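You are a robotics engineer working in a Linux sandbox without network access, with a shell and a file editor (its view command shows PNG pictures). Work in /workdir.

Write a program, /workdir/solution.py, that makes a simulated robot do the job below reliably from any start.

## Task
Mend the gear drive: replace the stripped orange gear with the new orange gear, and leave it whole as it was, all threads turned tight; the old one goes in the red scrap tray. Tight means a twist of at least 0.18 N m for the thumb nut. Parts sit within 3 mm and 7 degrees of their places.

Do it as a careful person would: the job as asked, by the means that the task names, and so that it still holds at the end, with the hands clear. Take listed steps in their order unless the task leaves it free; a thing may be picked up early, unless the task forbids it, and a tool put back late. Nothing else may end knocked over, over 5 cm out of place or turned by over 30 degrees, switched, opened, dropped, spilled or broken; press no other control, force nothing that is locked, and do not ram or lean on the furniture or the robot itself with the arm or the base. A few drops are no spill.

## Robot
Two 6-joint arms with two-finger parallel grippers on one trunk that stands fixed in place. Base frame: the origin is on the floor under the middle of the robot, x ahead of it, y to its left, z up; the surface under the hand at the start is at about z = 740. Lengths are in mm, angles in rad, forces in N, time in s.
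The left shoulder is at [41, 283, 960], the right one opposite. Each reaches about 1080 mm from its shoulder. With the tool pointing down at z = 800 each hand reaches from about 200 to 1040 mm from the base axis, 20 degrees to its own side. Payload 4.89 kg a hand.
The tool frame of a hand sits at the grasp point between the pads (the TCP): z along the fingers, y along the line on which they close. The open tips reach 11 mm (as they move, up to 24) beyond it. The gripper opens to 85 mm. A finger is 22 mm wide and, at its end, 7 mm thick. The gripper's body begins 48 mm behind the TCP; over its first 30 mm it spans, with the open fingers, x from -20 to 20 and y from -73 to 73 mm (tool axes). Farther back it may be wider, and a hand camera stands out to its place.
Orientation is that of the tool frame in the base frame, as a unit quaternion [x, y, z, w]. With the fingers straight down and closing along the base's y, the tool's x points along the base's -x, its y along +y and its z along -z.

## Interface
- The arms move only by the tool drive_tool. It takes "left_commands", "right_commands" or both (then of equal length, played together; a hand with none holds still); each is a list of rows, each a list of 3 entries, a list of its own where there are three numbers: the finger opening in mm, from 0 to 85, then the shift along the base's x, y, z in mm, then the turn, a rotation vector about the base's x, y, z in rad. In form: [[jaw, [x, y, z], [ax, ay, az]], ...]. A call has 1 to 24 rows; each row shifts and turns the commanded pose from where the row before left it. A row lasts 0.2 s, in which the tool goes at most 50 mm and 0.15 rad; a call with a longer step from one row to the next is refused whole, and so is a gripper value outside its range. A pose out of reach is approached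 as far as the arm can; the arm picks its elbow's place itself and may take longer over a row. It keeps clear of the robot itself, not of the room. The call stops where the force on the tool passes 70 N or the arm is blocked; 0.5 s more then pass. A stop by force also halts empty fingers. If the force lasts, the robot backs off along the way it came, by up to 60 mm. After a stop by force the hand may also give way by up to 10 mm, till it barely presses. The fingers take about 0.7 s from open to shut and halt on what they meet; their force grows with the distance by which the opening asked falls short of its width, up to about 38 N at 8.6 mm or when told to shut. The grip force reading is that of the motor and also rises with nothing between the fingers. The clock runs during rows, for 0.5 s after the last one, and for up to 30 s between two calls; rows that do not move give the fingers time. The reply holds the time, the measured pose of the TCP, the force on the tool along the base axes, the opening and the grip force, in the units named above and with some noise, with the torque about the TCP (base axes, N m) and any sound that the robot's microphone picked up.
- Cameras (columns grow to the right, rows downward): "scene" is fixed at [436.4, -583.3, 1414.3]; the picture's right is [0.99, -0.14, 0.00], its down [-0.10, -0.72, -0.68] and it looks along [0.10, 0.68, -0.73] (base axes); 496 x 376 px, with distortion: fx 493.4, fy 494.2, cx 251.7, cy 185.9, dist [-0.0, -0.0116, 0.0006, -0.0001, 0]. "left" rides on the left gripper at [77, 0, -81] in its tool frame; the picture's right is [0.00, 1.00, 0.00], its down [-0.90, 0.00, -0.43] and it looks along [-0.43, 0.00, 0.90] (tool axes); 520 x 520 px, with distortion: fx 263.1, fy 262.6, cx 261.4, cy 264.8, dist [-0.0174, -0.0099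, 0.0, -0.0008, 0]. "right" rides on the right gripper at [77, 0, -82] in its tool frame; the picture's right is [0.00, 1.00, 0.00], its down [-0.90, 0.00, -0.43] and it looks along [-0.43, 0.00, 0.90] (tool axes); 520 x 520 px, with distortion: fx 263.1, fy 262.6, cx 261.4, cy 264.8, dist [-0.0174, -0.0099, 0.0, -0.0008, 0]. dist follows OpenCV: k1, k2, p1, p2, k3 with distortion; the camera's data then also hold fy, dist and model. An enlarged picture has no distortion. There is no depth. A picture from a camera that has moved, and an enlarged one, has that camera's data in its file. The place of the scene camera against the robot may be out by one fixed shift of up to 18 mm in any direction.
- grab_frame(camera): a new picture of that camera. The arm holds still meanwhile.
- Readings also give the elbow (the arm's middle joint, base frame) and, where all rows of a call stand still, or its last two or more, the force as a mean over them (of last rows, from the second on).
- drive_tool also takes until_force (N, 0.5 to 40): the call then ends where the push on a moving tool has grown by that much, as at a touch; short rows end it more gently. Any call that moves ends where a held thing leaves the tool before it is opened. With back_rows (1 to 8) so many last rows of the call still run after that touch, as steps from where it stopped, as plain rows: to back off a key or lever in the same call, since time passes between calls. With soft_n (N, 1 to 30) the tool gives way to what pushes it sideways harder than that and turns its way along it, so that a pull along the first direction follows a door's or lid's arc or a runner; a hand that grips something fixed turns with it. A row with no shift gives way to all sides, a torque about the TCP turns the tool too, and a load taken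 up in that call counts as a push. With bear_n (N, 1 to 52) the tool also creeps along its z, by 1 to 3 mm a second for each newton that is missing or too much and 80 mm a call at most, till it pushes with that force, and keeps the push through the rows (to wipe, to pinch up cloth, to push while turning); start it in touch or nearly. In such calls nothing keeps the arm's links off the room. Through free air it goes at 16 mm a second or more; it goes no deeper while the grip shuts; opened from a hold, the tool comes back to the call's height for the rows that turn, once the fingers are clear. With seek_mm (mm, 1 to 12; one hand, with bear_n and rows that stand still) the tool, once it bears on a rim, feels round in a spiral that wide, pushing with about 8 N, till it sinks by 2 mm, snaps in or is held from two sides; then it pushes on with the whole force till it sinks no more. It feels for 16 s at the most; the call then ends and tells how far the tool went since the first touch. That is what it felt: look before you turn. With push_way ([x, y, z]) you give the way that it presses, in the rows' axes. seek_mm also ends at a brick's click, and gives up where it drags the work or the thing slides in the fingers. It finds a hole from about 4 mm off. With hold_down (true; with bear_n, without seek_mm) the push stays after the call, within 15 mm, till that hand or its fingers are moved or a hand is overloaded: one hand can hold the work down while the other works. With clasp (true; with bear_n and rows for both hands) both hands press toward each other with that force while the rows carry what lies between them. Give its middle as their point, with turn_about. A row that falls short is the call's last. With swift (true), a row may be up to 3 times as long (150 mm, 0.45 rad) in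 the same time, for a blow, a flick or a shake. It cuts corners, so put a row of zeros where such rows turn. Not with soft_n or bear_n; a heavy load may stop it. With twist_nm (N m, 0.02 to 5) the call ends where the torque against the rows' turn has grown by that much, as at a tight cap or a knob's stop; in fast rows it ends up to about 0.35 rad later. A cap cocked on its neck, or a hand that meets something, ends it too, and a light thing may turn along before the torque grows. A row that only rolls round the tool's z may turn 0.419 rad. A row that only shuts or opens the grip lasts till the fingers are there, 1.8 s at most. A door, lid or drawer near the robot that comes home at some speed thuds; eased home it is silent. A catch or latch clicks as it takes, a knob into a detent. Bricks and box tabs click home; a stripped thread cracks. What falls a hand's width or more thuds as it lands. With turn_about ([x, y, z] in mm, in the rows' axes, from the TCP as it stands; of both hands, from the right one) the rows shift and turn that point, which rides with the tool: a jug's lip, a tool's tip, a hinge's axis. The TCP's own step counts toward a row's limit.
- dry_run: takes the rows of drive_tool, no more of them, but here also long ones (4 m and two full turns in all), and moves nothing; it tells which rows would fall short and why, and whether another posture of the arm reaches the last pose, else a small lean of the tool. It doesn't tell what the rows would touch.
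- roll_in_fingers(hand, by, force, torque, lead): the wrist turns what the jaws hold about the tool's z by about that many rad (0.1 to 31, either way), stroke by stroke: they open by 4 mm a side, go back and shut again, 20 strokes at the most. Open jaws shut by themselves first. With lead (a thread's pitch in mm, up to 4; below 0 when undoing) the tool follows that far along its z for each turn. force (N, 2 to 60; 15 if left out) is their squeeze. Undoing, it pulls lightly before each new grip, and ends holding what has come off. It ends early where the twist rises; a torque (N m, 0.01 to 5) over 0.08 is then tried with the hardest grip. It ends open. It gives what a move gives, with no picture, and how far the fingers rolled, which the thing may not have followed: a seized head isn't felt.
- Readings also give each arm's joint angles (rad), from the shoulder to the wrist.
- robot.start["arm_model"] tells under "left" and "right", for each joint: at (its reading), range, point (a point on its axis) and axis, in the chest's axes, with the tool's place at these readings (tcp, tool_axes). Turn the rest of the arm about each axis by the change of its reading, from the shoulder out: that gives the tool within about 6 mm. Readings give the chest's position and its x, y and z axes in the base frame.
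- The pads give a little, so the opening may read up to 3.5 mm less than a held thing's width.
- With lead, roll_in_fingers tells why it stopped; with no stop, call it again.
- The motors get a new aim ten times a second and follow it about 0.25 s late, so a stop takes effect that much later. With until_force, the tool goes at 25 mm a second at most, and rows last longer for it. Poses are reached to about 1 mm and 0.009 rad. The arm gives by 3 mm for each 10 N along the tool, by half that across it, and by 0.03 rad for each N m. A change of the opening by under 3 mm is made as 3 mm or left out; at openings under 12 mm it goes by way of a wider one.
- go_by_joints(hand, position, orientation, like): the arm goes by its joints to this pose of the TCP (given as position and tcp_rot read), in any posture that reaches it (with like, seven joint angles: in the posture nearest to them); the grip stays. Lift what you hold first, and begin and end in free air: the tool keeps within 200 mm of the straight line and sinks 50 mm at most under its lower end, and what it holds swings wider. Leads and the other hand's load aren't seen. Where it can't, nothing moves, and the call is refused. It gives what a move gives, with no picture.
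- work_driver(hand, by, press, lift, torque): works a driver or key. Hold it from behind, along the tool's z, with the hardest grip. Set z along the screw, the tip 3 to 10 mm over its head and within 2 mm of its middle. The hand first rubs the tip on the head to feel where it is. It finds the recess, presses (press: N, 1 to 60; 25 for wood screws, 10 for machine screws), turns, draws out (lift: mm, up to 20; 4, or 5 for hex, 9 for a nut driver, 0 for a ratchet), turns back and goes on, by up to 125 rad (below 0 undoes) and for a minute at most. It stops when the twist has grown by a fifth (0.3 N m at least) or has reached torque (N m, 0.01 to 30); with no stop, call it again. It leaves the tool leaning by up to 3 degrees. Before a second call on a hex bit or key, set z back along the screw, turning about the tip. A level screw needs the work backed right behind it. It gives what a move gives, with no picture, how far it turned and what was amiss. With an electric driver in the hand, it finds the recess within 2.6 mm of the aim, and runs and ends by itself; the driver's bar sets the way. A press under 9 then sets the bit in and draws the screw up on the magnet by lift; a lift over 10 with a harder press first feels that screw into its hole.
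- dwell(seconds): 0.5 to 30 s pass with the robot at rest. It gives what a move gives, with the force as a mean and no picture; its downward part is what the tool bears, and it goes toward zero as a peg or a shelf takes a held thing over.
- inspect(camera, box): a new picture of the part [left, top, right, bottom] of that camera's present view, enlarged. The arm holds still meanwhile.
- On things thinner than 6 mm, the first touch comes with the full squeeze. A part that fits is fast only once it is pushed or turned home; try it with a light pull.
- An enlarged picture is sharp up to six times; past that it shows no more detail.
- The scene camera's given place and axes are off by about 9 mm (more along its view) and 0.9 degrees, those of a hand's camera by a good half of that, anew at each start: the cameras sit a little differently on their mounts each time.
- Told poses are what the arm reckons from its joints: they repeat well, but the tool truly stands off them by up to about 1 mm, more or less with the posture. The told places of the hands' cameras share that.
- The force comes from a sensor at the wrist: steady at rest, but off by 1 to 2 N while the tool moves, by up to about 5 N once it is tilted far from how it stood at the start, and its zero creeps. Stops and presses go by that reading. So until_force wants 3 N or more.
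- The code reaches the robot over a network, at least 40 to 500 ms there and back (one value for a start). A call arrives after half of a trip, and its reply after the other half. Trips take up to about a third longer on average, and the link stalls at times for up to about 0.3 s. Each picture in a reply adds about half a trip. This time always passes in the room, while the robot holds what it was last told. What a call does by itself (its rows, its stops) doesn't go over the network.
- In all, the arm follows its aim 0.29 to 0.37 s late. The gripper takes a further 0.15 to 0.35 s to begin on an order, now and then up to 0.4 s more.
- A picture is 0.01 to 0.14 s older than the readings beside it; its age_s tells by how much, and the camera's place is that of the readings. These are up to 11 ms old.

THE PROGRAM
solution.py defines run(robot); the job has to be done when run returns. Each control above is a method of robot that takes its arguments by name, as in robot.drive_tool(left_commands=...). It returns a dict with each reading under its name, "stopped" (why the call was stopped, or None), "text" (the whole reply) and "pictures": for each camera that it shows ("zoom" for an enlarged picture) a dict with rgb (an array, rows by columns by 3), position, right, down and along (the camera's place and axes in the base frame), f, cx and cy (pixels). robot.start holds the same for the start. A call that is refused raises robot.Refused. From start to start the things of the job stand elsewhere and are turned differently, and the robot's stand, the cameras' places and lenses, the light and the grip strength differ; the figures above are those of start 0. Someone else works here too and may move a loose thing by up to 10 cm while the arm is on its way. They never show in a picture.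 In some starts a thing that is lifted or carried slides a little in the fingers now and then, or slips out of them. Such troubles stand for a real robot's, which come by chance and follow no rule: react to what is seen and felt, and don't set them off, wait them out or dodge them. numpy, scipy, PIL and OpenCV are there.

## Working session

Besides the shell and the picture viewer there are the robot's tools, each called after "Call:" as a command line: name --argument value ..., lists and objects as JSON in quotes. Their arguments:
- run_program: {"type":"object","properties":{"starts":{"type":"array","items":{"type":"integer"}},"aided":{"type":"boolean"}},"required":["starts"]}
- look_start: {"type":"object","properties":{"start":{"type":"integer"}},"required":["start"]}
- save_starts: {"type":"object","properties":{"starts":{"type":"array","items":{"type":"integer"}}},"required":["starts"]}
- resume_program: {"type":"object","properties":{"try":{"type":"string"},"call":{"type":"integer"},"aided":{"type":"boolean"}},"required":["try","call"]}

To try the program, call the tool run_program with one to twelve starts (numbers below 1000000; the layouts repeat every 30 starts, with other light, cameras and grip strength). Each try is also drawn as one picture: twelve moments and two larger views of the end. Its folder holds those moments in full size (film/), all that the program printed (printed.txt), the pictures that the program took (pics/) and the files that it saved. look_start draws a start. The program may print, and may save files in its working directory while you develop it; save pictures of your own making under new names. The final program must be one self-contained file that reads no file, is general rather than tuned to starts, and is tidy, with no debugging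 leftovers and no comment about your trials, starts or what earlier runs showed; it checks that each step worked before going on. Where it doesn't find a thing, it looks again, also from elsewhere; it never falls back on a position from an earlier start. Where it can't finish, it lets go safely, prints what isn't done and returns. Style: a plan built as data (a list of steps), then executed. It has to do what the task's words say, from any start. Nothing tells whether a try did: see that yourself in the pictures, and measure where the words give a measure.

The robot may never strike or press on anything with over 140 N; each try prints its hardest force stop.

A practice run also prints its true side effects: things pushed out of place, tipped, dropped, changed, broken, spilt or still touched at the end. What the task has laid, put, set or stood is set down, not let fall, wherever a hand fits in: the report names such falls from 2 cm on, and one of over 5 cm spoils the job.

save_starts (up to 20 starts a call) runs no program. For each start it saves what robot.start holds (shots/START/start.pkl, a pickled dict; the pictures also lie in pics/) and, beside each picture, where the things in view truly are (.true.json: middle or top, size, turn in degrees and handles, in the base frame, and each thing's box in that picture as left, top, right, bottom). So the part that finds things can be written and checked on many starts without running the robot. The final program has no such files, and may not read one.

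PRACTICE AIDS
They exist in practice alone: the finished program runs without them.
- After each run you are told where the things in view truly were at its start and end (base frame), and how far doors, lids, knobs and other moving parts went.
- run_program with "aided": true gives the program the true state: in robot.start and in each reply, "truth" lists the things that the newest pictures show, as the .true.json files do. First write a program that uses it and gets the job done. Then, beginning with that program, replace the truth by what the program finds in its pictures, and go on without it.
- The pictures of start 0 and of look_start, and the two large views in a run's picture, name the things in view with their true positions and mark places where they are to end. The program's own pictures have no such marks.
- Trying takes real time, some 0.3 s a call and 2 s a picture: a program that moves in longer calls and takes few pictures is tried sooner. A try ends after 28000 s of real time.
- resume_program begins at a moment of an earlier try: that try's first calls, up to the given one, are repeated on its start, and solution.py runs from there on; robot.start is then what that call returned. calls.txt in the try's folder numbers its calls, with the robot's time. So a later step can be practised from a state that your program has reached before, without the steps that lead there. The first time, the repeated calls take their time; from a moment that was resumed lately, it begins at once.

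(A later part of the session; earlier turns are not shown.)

Call:
run_program --starts '[3000,3031,3062,3093,3124,3155,3186,3217,3248,3279]'

```text
start 3000: the program ran to its end; ended at 1003 s after 548 calls; force stops 0; side effects: none; picture: runs/036_start3000/film.png
truly, at the start (base frame, mm): small green gear middle [540.0, -13.0, 782.0], turned -70.0 degrees; new orange gear middle [563.0, -246.0, 752.0], turned -132.0 degrees; large blue gear middle [540.0, -107.0, 782.0], turned -90.0 degrees; wooden strip middle [540.0, -60.0, 792.0], turned -90.0 degrees; thumb nut middle [540.0, 32.0, 802.0], turned -90.0 degrees; thumb nut middle [540.0, -152.0, 802.0], turned -90.0 degrees; stripped orange gear middle [540.0, -56.0, 782.0], turned -90.0 degrees; red scrap tray top [545.0, 175.0, 752.0], turned -90.0 degrees; red scrap tray middle [545.0, 175.0, 760.0], turned -90.0 degrees; drive base middle [540.0, -60.0, 777.0], turned -90.0 degrees; black work board middle [505.0, -60.0, 747.0], turned -90.0 degrees; yellow painting t-shirt middle [705.0, 471.0, 775.0], its own corners (two of the hem, then the upper outer ends) [[710.0, 552.0, 742.0], [728.0, 476.0, 741.0], [607.0, 455.0, 741.0], [778.0, 532.0, 743.0]], the middle of its top edge [652.0, 379.0, 742.0], 17% lying open; gear drive leaflet middle [828.0, 41.0, 873.0], turned -84.0 degrees
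truly, at the end (base frame, mm): small green gear middle [541.0, -14.0, 782.0], turned -71.0 degrees; new orange gear middle [540.0, -55.0, 782.0], turned -30.0 degrees; large blue gear middle [540.0, -106.0, 782.0], turned -91.0 degrees; wooden strip middle [541.0, -59.0, 792.0], turned -90.0 degrees; thumb nut middle [541.0, 32.0, 802.0], turned -150.0 degrees; thumb nut middle [539.0, -152.0, 802.0], turned -151.0 degrees; stripped orange gear middle [546.0, 174.0, 756.0], turned 180.0 degrees; red scrap tray top [545.0, 175.0, 752.0], turned -90.0 degrees; red scrap tray middle [545.0, 175.0, 760.0], turned -90.0 degrees; drive base middle [540.0, -60.0, 777.0], turned -90.0 degrees; gear drive leaflet middle [828.0, 41.0, 873.0], turned -84.0 degrees; black work board middle [505.0, -60.0, 747.0], turned -90.0 degrees
The drive is mended and the stripped gear lies in the scrap tray.

start 3031: the program ran to its end; ended at 857 s after 519 calls; force stops 0; side effects: none; picture: runs/036_start3031/film.png
truly, at the start (base frame, mm): small green gear middle [490.0, -63.0, 782.0], turned -70.0 degrees; new orange gear middle [550.0, -287.0, 752.0], turned 28.0 degrees; large blue gear middle [490.0, -156.0, 782.0], turned -90.0 degrees; wooden strip middle [490.0, -110.0, 792.0], turned -90.0 degrees; thumb nut middle [490.0, -18.0, 802.0], turned -90.0 degrees; thumb nut middle [490.0, -202.0, 802.0], turned -90.0 degrees; stripped orange gear middle [490.0, -105.0, 782.0], turned -90.0 degrees; red scrap tray top [495.0, 125.0, 752.0], turned -90.0 degrees; red scrap tray middle [495.0, 125.0, 760.0], turned -90.0 degrees; yellow painting t-shirt middle [655.0, 421.0, 775.0], its own corners (two of the hem, then the upper outer ends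) [[659.0, 502.0, 742.0], [678.0, 426.0, 741.0], [557.0, 405.0, 741.0], [728.0, 482.0, 743.0]], the middle of its top edge [602.0, 329.0, 742.0], 17% lying open; drive base middle [490.0, -110.0, 777.0], turned -90.0 degrees; black work board middle [455.0, -110.0, 747.0], turned -90.0 degrees; gear drive leaflet middle [785.0, -50.0, 873.0], turned -76.0 degrees; folded red t-shirt middle [660.0, -653.0, 771.0], turned -89.0 degrees; folded blue t-shirt middle [669.0, -648.0, 750.0], turned -91.0 degrees
truly, at the end (base frame, mm): small green gear middle [490.0, -64.0, 782.0], turned -71.0 degrees; new orange gear middle [490.0, -106.0, 782.0], turned 89.0 degrees; large blue gear middle [489.0, -156.0, 782.0], turned -91.0 degrees; wooden strip middle [490.0, -110.0, 792.0], turned -90.0 degrees; thumb nut middle [491.0, -18.0, 802.0], turned -75.0 degrees; thumb nut middle [489.0, -202.0, 802.0], turned -136.0 degrees; stripped orange gear middle [496.0, 126.0, 756.0], turned -180.0 degrees; red scrap tray top [495.0, 125.0, 752.0], turned -90.0 degrees; red scrap tray middle [495.0, 125.0, 760.0], turned -90.0 degrees; drive base middle [490.0, -110.0, 777.0], turned -90.0 degrees; black work board middle [455.0, -110.0, 747.0], turned -90.0 degrees; gear drive leaflet middle [785.0, -50.0, 873.0], turned -76.0 degrees
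The drive is mended and the stripped gear lies in the scrap tray.

start 3062: the program ran to its end; ended at 807 s after 536 calls; force stops 0; side effects: none; picture: runs/036_start3062/film.png
truly, at the start (base frame, mm): small green gear middle [540.0, -13.0, 782.0], turned -70.0 degrees; new orange gear middle [588.0, -239.0, 752.0], turned -151.0 degrees; large blue gear middle [540.0, -107.0, 782.0], turned -90.0 degrees; wooden strip middle [540.0, -60.0, 792.0], turned -90.0 degrees; thumb nut middle [540.0, 32.0, 802.0], turned -90.0 degrees; thumb nut middle [540.0, -152.0, 802.0], turned -90.0 degrees; stripped orange gear middle [540.0, -56.0, 782.0], turned -90.0 degrees; red scrap tray top [545.0, 175.0, 752.0], turned -90.0 degrees; red scrap tray middle [545.0, 175.0, 760.0], turned -90.0 degrees; yellow painting t-shirt middle [705.0, 471.0, 775.0], its own corners (two of the hem, then the upper outer ends) [[710.0, 552.0, 742.0], [728.0, 476.0, 741.0], [607.0, 455.0, 741.0], [778.0, 532.0, 743.0]], the middle of its top edge [652.0, 379.0, 742.0], 17% lying open; gear drive leaflet middle [831.0, -21.0, 873.0], turned -94.0 degrees; drive base middle [540.0, -60.0, 777.0], turned -90.0 degrees; black work board middle [505.0, -60.0, 747.0], turned -90.0 degrees
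truly, at the end (base frame, mm): small green gear middle [540.0, -13.0, 782.0], turned -70.0 degrees; new orange gear middle [539.0, -55.0, 782.0], turned -90.0 degrees; large blue gear middle [539.0, -106.0, 782.0], turned -90.0 degrees; wooden strip middle [540.0, -59.0, 792.0], turned -91.0 degrees; thumb nut middle [541.0, 32.0, 802.0], turned -142.0 degrees; thumb nut middle [539.0, -152.0, 802.0], turned -134.0 degrees; stripped orange gear middle [546.0, 175.0, 756.0], turned -180.0 degrees; red scrap tray top [545.0, 175.0, 752.0], turned -90.0 degrees; red scrap tray middle [545.0, 175.0, 760.0], turned -90.0 degrees; drive base middle [540.0, -60.0, 777.0], turned -90.0 degrees; black work board middle [505.0, -60.0, 747.0], turned -90.0 degrees; gear drive leaflet middle [831.0, -21.0, 873.0], turned -94.0 degrees
The drive is mended and the stripped gear lies in the scrap tray.

start 3093: the program ran to its end; ended at 962 s after 521 calls; force stops 0; side effects: none; picture: runs/036_start3093/film.png
truly, at the start (base frame, mm): small green gear middle [490.0, 37.0, 782.0], turned -70.0 degrees; new orange gear middle [551.0, -199.0, 752.0], turned 134.0 degrees; large blue gear middle [490.0, -57.0, 782.0], turned -90.0 degrees; wooden strip middle [490.0, -10.0, 792.0], turned -90.0 degrees; thumb nut middle [490.0, 82.0, 802.0], turned -90.0 degrees; thumb nut middle [490.0, -102.0, 802.0], turned -90.0 degrees; stripped orange gear middle [490.0, -6.0, 782.0], turned -90.0 degrees; red scrap tray top [495.0, 225.0, 752.0], turned -90.0 degrees; yellow painting t-shirt middle [655.0, 521.0, 775.0], its own corners (two of the hem, then the upper outer ends) [[660.0, 602.0, 742.0], [678.0, 526.0, 741.0], [557.0, 505.0, 741.0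], [728.0, 582.0, 743.0]], the middle of its top edge [602.0, 429.0, 742.0], 17% lying open; red scrap tray middle [495.0, 225.0, 760.0], turned -90.0 degrees; drive base middle [490.0, -10.0, 777.0], turned -90.0 degrees; gear drive leaflet middle [784.0, 77.0, 873.0], turned -92.0 degrees; black work board middle [455.0, -10.0, 747.0], turned -90.0 degrees
truly, at the end (base frame, mm): small green gear middle [491.0, 36.0, 782.0], turned -70.0 degrees; new orange gear middle [490.0, -6.0, 782.0], turned -150.0 degrees; large blue gear middle [490.0, -57.0, 782.0], turned -90.0 degrees; wooden strip middle [490.0, -9.0, 792.0], turned -91.0 degrees; thumb nut middle [491.0, 82.0, 802.0], turned -84.0 degrees; thumb nut middle [489.0, -102.0, 802.0], turned -79.0 degrees; stripped orange gear middle [497.0, 225.0, 756.0], turned -180.0 degrees; red scrap tray top [495.0, 225.0, 752.0], turned -90.0 degrees; red scrap tray middle [495.0, 225.0, 760.0], turned -90.0 degrees; drive base middle [490.0, -10.0, 777.0], turned -90.0 degrees; gear drive leaflet middle [784.0, 77.0, 873.0], turned -92.0 degrees; black work board middle [455.0, -10.0, 747.0], turned -90.0 degrees; yellow painting t-shirt middle [655.0, 521.0, 775.0], its own corners (two of the hem, then the upper outer ends) [[660.0, 602.0, 742.0], [678.0, 526.0, 741.0], [557.0, 505.0, 741.0], [728.0, 582.0, 743.0]], the middle of its top edge [602.0, 429.0, 742.0], 17% lying open
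The drive is mended and the stripped gear lies in the scrap tray.

start 3124: the program ran to its end; ended at 993 s after 567 calls; force stops 0; side effects: none; picture: runs/036_start3124/film.png
truly, at the start (base frame, mm): small green gear middle [540.0, 37.0, 782.0], turned -70.0 degrees; new orange gear middle [439.0, -82.0, 752.0], turned 83.0 degrees; large blue gear middle [540.0, -57.0, 782.0], turned -90.0 degrees; wooden strip middle [540.0, -10.0, 792.0], turned -90.0 degrees; thumb nut middle [540.0, 82.0, 802.0], turned -90.0 degrees; thumb nut middle [540.0, -102.0, 802.0], turned -90.0 degrees; stripped orange gear middle [540.0, -6.0, 782.0], turned -90.0 degrees; red scrap tray top [545.0, 225.0, 752.0], turned -90.0 degrees; drive base middle [540.0, -10.0, 777.0], turned -90.0 degrees; yellow painting t-shirt middle [705.0, 521.0, 775.0], its own corners (two of the hem, then the upper outer ends) [[710.0, 602.0, 742.0], [728.0, 526.0, 741.0], [607.0, 505.0, 741.0], [778.0, 582.0, 743.0]], the middle of its top edge [652.0, 429.0, 742.0], 17% lying open; black work board middle [505.0, -10.0, 747.0], turned -90.0 degrees; red scrap tray middle [545.0, 225.0, 760.0], turned -90.0 degrees; gear drive leaflet middle [837.0, 12.0, 873.0], turned -76.0 degrees
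truly, at the end (base frame, mm): small green gear middle [540.0, 36.0, 782.0], turned -71.0 degrees; new orange gear middle [540.0, -6.0, 782.0], turned -121.0 degrees; large blue gear middle [539.0, -56.0, 782.0], turned -91.0 degrees; wooden strip middle [539.0, -10.0, 792.0], turned -90.0 degrees; thumb nut middle [541.0, 82.0, 802.0], turned -148.0 degrees; thumb nut middle [539.0, -102.0, 802.0], turned -143.0 degrees; stripped orange gear middle [545.0, 224.0, 756.0], turned 180.0 degrees; red scrap tray top [545.0, 225.0, 752.0], turned -90.0 degrees; red scrap tray middle [545.0, 225.0, 760.0], turned -90.0 degrees; drive base middle [540.0, -10.0, 777.0], turned -90.0 degrees; black work board middle [505.0, -10.0, 747.0], turned -90.0 degrees
Trouble while trying to put the new gear on its peg: the arm was stopped (stopped in row 4 (right hand): the held thing left the tool; the commanded pose is now the measured one)
The drive is mended and the stripped gear lies in the scrap tray.

start 3155: the program ran to its end; ended at 826 s after 547 calls; force stops 0; side effects: none; picture: runs/036_start3155/film.png
truly, at the start (base frame, mm): small green gear middle [490.0, -63.0, 782.0], turned -70.0 degrees; new orange gear middle [373.0, -110.0, 752.0], turned 60.0 degrees; large blue gear middle [490.0, -156.0, 782.0], turned -90.0 degrees; wooden strip middle [490.0, -110.0, 792.0], turned -90.0 degrees; thumb nut middle [490.0, -18.0, 802.0], turned -90.0 degrees; thumb nut middle [490.0, -202.0, 802.0], turned -90.0 degrees; stripped orange gear middle [490.0, -105.0, 782.0], turned -90.0 degrees; red scrap tray top [495.0, 125.0, 752.0], turned -90.0 degrees; drive base middle [490.0, -110.0, 777.0], turned -90.0 degrees; black work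 board middle [455.0, -110.0, 747.0], turned -90.0 degrees; red scrap tray middle [495.0, 125.0, 760.0], turned -90.0 degrees; gear drive leaflet middle [773.0, -47.0, 873.0], turned -80.0 degrees; yellow painting t-shirt middle [655.0, 421.0, 775.0], its own corners (two of the hem, then the upper outer ends) [[659.0, 502.0, 742.0], [678.0, 426.0, 741.0], [557.0, 405.0, 741.0], [728.0, 482.0, 743.0]], the middle of its top edge [602.0, 329.0, 742.0], 17% lying open; folded red t-shirt middle [660.0, -653.0, 771.0], turned -89.0 degrees; folded blue t-shirt middle [669.0, -648.0, 750.0], turned -91.0 degrees
truly, at the end (base frame, mm): small green gear middle [490.0, -62.0, 782.0], turned -70.0 degrees; new orange gear middle [490.0, -105.0, 782.0], turned 90.0 degrees; large blue gear middle [490.0, -156.0, 782.0], turned -90.0 degrees; wooden strip middle [490.0, -108.0, 792.0], turned -91.0 degrees; thumb nut middle [490.0, -17.0, 802.0], turned -158.0 degrees; thumb nut middle [489.0, -201.0, 802.0], turned -70.0 degrees; stripped orange gear middle [495.0, 125.0, 756.0], turned -180.0 degrees; red scrap tray top [495.0, 126.0, 752.0], turned -90.0 degrees; red scrap tray middle [495.0, 126.0, 760.0], turned -90.0 degrees; drive base middle [490.0, -109.0, 777.0], turned -90.0 degrees; gear drive leaflet middle [773.0, -47.0, 873.0], turned -80.0 degrees; black work board middle [455.0, -110.0, 747.0], turned -90.0 degrees
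The drive is mended and the stripped gear lies in the scrap tray.

start 3186: the program ran to its end; ended at 879 s after 594 calls; force stops 0; side effects: none; picture: runs/036_start3186/film.png
truly, at the start (base frame, mm): small green gear middle [440.0, 37.0, 782.0], turned -70.0 degrees; new orange gear middle [383.0, -225.0, 752.0], turned -56.0 degrees; large blue gear middle [440.0, -57.0, 782.0], turned -90.0 degrees; wooden strip middle [440.0, -10.0, 792.0], turned -90.0 degrees; thumb nut middle [440.0, 82.0, 802.0], turned -90.0 degrees; thumb nut middle [440.0, -102.0, 802.0], turned -90.0 degrees; stripped orange gear middle [440.0, -6.0, 782.0], turned -90.0 degrees; red scrap tray top [445.0, 225.0, 752.0], turned -90.0 degrees; yellow painting t-shirt middle [605.0, 521.0, 775.0], its own corners (two of the hem, then the upper outer ends) [[610.0, 602.0, 742.0], [628.0, 526.0, 741.0], [507.0, 505.0, 741.0], [678.0, 582.0, 743.0]], the middle of its top edge [552.0, 429.0, 742.0], 17% lying open; gear drive leaflet middle [739.0, 43.0, 873.0], turned -92.0 degrees; red scrap tray middle [445.0, 225.0, 760.0], turned -90.0 degrees; folded red t-shirt middle [610.0, -553.0, 771.0], turned -89.0 degrees; folded blue t-shirt middle [618.0, -548.0, 750.0], turned -91.0 degrees; drive base middle [440.0, -10.0, 777.0], turned -90.0 degrees; black work board middle [405.0, -10.0, 747.0], turned -90.0 degrees
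truly, at the end (base frame, mm): small green gear middle [441.0, 36.0, 782.0], turned -70.0 degrees; new orange gear middle [440.0, -6.0, 782.0], turned 0.0 degrees; large blue gear middle [440.0, -56.0, 782.0], turned -90.0 degrees; wooden strip middle [441.0, -11.0, 792.0], turned -91.0 degrees; thumb nut middle [441.0, 82.0, 802.0], turned 143.0 degrees; thumb nut middle [439.0, -102.0, 802.0], turned 138.0 degrees; stripped orange gear middle [446.0, 225.0, 756.0], turned 180.0 degrees; red scrap tray top [445.0, 225.0, 752.0], turned -90.0 degrees; red scrap tray middle [445.0, 225.0, 760.0], turned -90.0 degrees; yellow painting t-shirt middle [605.0, 521.0, 775.0], its own corners (two of the hem, then the upper outer ends) [[610.0, 602.0, 742.0], [628.0, 526.0, 741.0], [507.0, 505.0, 741.0], [678.0, 582.0, 743.0]], the middle of its top edge [552.0, 429.0, 742.0], 17% lying open; drive base middle [440.0, -10.0, 777.0], turned -90.0 degrees; black work board middle [405.0, -10.0, 747.0], turned -90.0 degrees; gear drive leaflet middle [739.0, 43.0, 873.0], turned -92.0 degrees
The drive is mended and the stripped gear lies in the scrap tray.

start 3217: the program ran to its end; ended at 792 s after 526 calls; force stops 0; side effects: none; picture: runs/036_start3217/film.png
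truly, at the start (base frame, mm): small green gear middle [440.0, -63.0, 782.0], turned -70.0 degrees; new orange gear middle [395.0, -296.0, 752.0], turned 139.0 degrees; large blue gear middle [440.0, -157.0, 782.0], turned -90.0 degrees; wooden strip middle [440.0, -110.0, 792.0], turned -90.0 degrees; thumb nut middle [440.0, -18.0, 802.0], turned -90.0 degrees; thumb nut middle [440.0, -202.0, 802.0], turned -90.0 degrees; stripped orange gear middle [440.0, -106.0, 782.0], turned -90.0 degrees; red scrap tray top [445.0, 125.0, 752.0], turned -90.0 degrees; gear drive leaflet middle [706.0, -29.0, 873.0], turned -92.0 degrees; red scrap tray middle [445.0, 125.0, 760.0], turned -90.0 degrees; drive base middle [440.0, -110.0, 777.0], turned -90.0 degrees; yellow painting t-shirt middle [605.0, 421.0, 775.0], its own corners (two of the hem, then the upper outer ends) [[610.0, 502.0, 742.0], [628.0, 426.0, 741.0], [507.0, 405.0, 741.0], [678.0, 482.0, 743.0]], the middle of its top edge [552.0, 329.0, 742.0], 17% lying open; black work board middle [405.0, -110.0, 747.0], turned -90.0 degrees; folded red t-shirt middle [610.0, -653.0, 771.0], turned -89.0 degrees; folded blue t-shirt middle [618.0, -648.0, 750.0], turned -91.0 degrees
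truly, at the end (base frame, mm): small green gear middle [440.0, -64.0, 782.0], turned -70.0 degrees; new orange gear middle [440.0, -106.0, 782.0], turned -151.0 degrees; large blue gear middle [439.0, -157.0, 782.0], turned -90.0 degrees; wooden strip middle [440.0, -111.0, 792.0], turned -91.0 degrees; thumb nut middle [441.0, -18.0, 802.0], turned -75.0 degrees; thumb nut middle [439.0, -202.0, 802.0], turned -74.0 degrees; stripped orange gear middle [446.0, 125.0, 756.0], turned -180.0 degrees; red scrap tray top [445.0, 125.0, 752.0], turned -90.0 degrees; red scrap tray middle [445.0, 125.0, 760.0], turned -90.0 degrees; gear drive leaflet middle [706.0, -29.0, 873.0], turned -92.0 degrees; drive base middle [440.0, -110.0, 777.0], turned -90.0 degrees; yellow painting t-shirt middle [605.0, 421.0, 775.0], its own corners (two of the hem, then the upper outer ends) [[610.0, 502.0, 742.0], [628.0, 426.0, 741.0], [507.0, 405.0, 741.0], [678.0, 482.0, 743.0]], the middle of its top edge [552.0, 329.0, 742.0], 17% lying open; black work board middle [405.0, -110.0, 747.0], turned -90.0 degrees
The drive is mended and the stripped gear lies in the scrap tray.

start 3248: the program ran to its end; ended at 846 s after 535 calls; force stops 0; side effects: none; picture: runs/036_start3248/film.png
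truly, at the start (base frame, mm): small green gear middle [540.0, -163.0, 782.0], turned -70.0 degrees; new orange gear middle [592.0, -380.0, 752.0], turned -106.0 degrees; large blue gear middle [540.0, -257.0, 782.0], turned -90.0 degrees; wooden strip middle [540.0, -210.0, 792.0], turned -90.0 degrees; thumb nut middle [540.0, -118.0, 802.0], turned -90.0 degrees; thumb nut middle [540.0, -302.0, 802.0], turned -90.0 degrees; stripped orange gear middle [540.0, -206.0, 782.0], turned -90.0 degrees; red scrap tray top [545.0, 25.0, 752.0], turned -90.0 degrees; drive base middle [540.0, -210.0, 777.0], turned -90.0 degrees; black work board middle [505.0, -210.0, 747.0], turned -90.0 degrees; red scrap tray middle [545.0, 25.0, 760.0], turned -90.0 degrees; yellow painting t-shirt middle [705.0, 321.0, 775.0], its own corners (two of the hem, then the upper outer ends) [[710.0, 402.0, 742.0], [728.0, 326.0, 741.0], [607.0, 305.0, 741.0], [778.0, 382.0, 743.0]], the middle of its top edge [652.0, 229.0, 742.0], 17% lying open; gear drive leaflet middle [810.0, -115.0, 873.0], turned -95.0 degrees
truly, at the end (base frame, mm): small green gear middle [540.0, -163.0, 782.0], turned -71.0 degrees; new orange gear middle [540.0, -206.0, 782.0], turned -1.0 degrees; large blue gear middle [539.0, -256.0, 782.0], turned -91.0 degrees; wooden strip middle [540.0, -209.0, 792.0], turned -91.0 degrees; thumb nut middle [540.0, -118.0, 802.0], turned -71.0 degrees; thumb nut middle [539.0, -302.0, 802.0], turned -67.0 degrees; stripped orange gear middle [545.0, 25.0, 756.0], turned -180.0 degrees; red scrap tray top [545.0, 25.0, 752.0], turned -90.0 degrees; red scrap tray middle [545.0, 25.0, 760.0], turned -90.0 degrees; gear drive leaflet middle [810.0, -115.0, 873.0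], turned -95.0 degrees; drive base middle [540.0, -210.0, 777.0], turned -90.0 degrees; black work board middle [505.0, -210.0, 747.0], turned -90.0 degrees
The drive is mended and the stripped gear lies in the scrap tray.

start 3279: the program ran to its end; ended at 1028 s after 554 calls; force stops 0; side effects: none; picture: runs/036_start3279/film.png
truly, at the start (base frame, mm): small green gear middle [540.0, -113.0, 782.0], turned -70.0 degrees; new orange gear middle [447.0, -191.0, 752.0], turned 6.0 degrees; large blue gear middle [540.0, -207.0, 782.0], turned -90.0 degrees; wooden strip middle [540.0, -160.0, 792.0], turned -90.0 degrees; thumb nut middle [540.0, -68.0, 802.0], turned -90.0 degrees; thumb nut middle [540.0, -252.0, 802.0], turned -90.0 degrees; stripped orange gear middle [540.0, -156.0, 782.0], turned -90.0 degrees; red scrap tray top [545.0, 75.0, 752.0], turned -90.0 degrees; red scrap tray middle [545.0, 75.0, 760.0], turned -90.0 degrees; folded red t-shirt middle [710.0, -703.0, 771.0], turned -89.0 degrees; gear drive leaflet middle [799.0, -84.0, 873.0], turned -91.0 degrees; drive base middle [540.0, -160.0, 777.0], turned -90.0 degrees; folded blue t-shirt middle [718.0, -698.0, 750.0], turned -91.0 degrees; black work board middle [505.0, -160.0, 747.0], turned -90.0 degrees; yellow painting t-shirt middle [705.0, 371.0, 775.0], its own corners (two of the hem, then the upper outer ends) [[710.0, 452.0, 742.0], [728.0, 376.0, 741.0], [607.0, 355.0, 741.0], [778.0, 432.0, 743.0]], the middle of its top edge [652.0, 279.0, 742.0], 17% lying open
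truly, at the end (base frame, mm): small green gear middle [540.0, -113.0, 782.0], turned -70.0 degrees; new orange gear middle [540.0, -156.0, 782.0], turned 120.0 degrees; large blue gear middle [540.0, -206.0, 782.0], turned -90.0 degrees; wooden strip middle [540.0, -159.0, 792.0], turned -90.0 degrees; thumb nut middle [541.0, -68.0, 802.0], turned -149.0 degrees; thumb nut middle [539.0, -252.0, 802.0], turned -71.0 degrees; stripped orange gear middle [545.0, 76.0, 756.0], turned -180.0 degrees; red scrap tray top [545.0, 75.0, 752.0], turned -90.0 degrees; red scrap tray middle [545.0, 75.0, 760.0], turned -90.0 degrees; gear drive leaflet middle [799.0, -84.0, 873.0], turned -91.0 degrees; drive base middle [540.0, -160.0, 777.0], turned -90.0 degrees; black work board middle [505.0, -160.0, 747.0], turned -90.0 degrees
The drive is mended and the stripped gear lies in the scrap tray.
```

```bash
cd /workdir; md5sum solution.py; wc -l solution.py; ls; ls -d */036* 036* 2>/dev/null | head -20; find . -maxdepth 3 -name '*036*' | head -30
```

```text
4d1047c5312d0fee45a3324a4ebc16c5  solution.py
1704 solution.py
__pycache__
dev
pics
runs
shots
solution.py
start0
runs/036_start3000
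runs/036_start3031
runs/036_start3062
runs/036_start3093
runs/036_start3124
runs/036_start3155
runs/036_start3186
runs/036_start3217
runs/036_start3248
runs/036_start3279
./runs/036_start3031
./runs/036_start3124
./runs/036_start3155
./runs/036_start3186
./runs/036_start3000
./runs/036_start3093
./runs/036_start3248
./runs/036_start3217
./runs/036_start3279
./runs/036_start3062
```

```bash
cd /workdir/runs; ls 036_start3124 036_start3124/film; cat 036_start3124/printed.txt; for d in 036_*; do echo "== $d"; cat $d/printed.txt | tail -5; done
```

```text
036_start3124:
calls.txt
film
film.png
pics
printed.txt
solution.py

036_start3124/film:
00_0s.png
01_40s.png
02_81s.png
03_108s.png
04_166s.png
05_235s.png
06_325s.png
07_452s.png
08_624s.png
09_731s.png
10_859s.png
11_993s.png
Trouble while trying to put the new gear on its peg: the arm was stopped (stopped in row 4 (right hand): the held thing left the tool; the commanded pose is now the measured one)
The drive is mended and the stripped gear lies in the scrap tray.
== 036_start3000
The drive is mended and the stripped gear lies in the scrap tray.
== 036_start3031
The drive is mended and the stripped gear lies in the scrap tray.
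== 036_start3062
The drive is mended and the stripped gear lies in the scrap tray.
== 036_start3093
The drive is mended and the stripped gear lies in the scrap tray.
== 036_start3124
Trouble while trying to put the new gear on its peg: the arm was stopped (stopped in row 4 (right hand): the held thing left the tool; the commanded pose is now the measured one)
The drive is mended and the stripped gear lies in the scrap tray.
== 036_start3155
The drive is mended and the stripped gear lies in the scrap tray.
== 036_start3186
The drive is mended and the stripped gear lies in the scrap tray.
== 036_start3217
The drive is mended and the stripped gear lies in the scrap tray.
== 036_start3248
The drive is mended and the stripped gear lies in the scrap tray.
== 036_start3279
The drive is mended and the stripped gear lies in the scrap tray.
```

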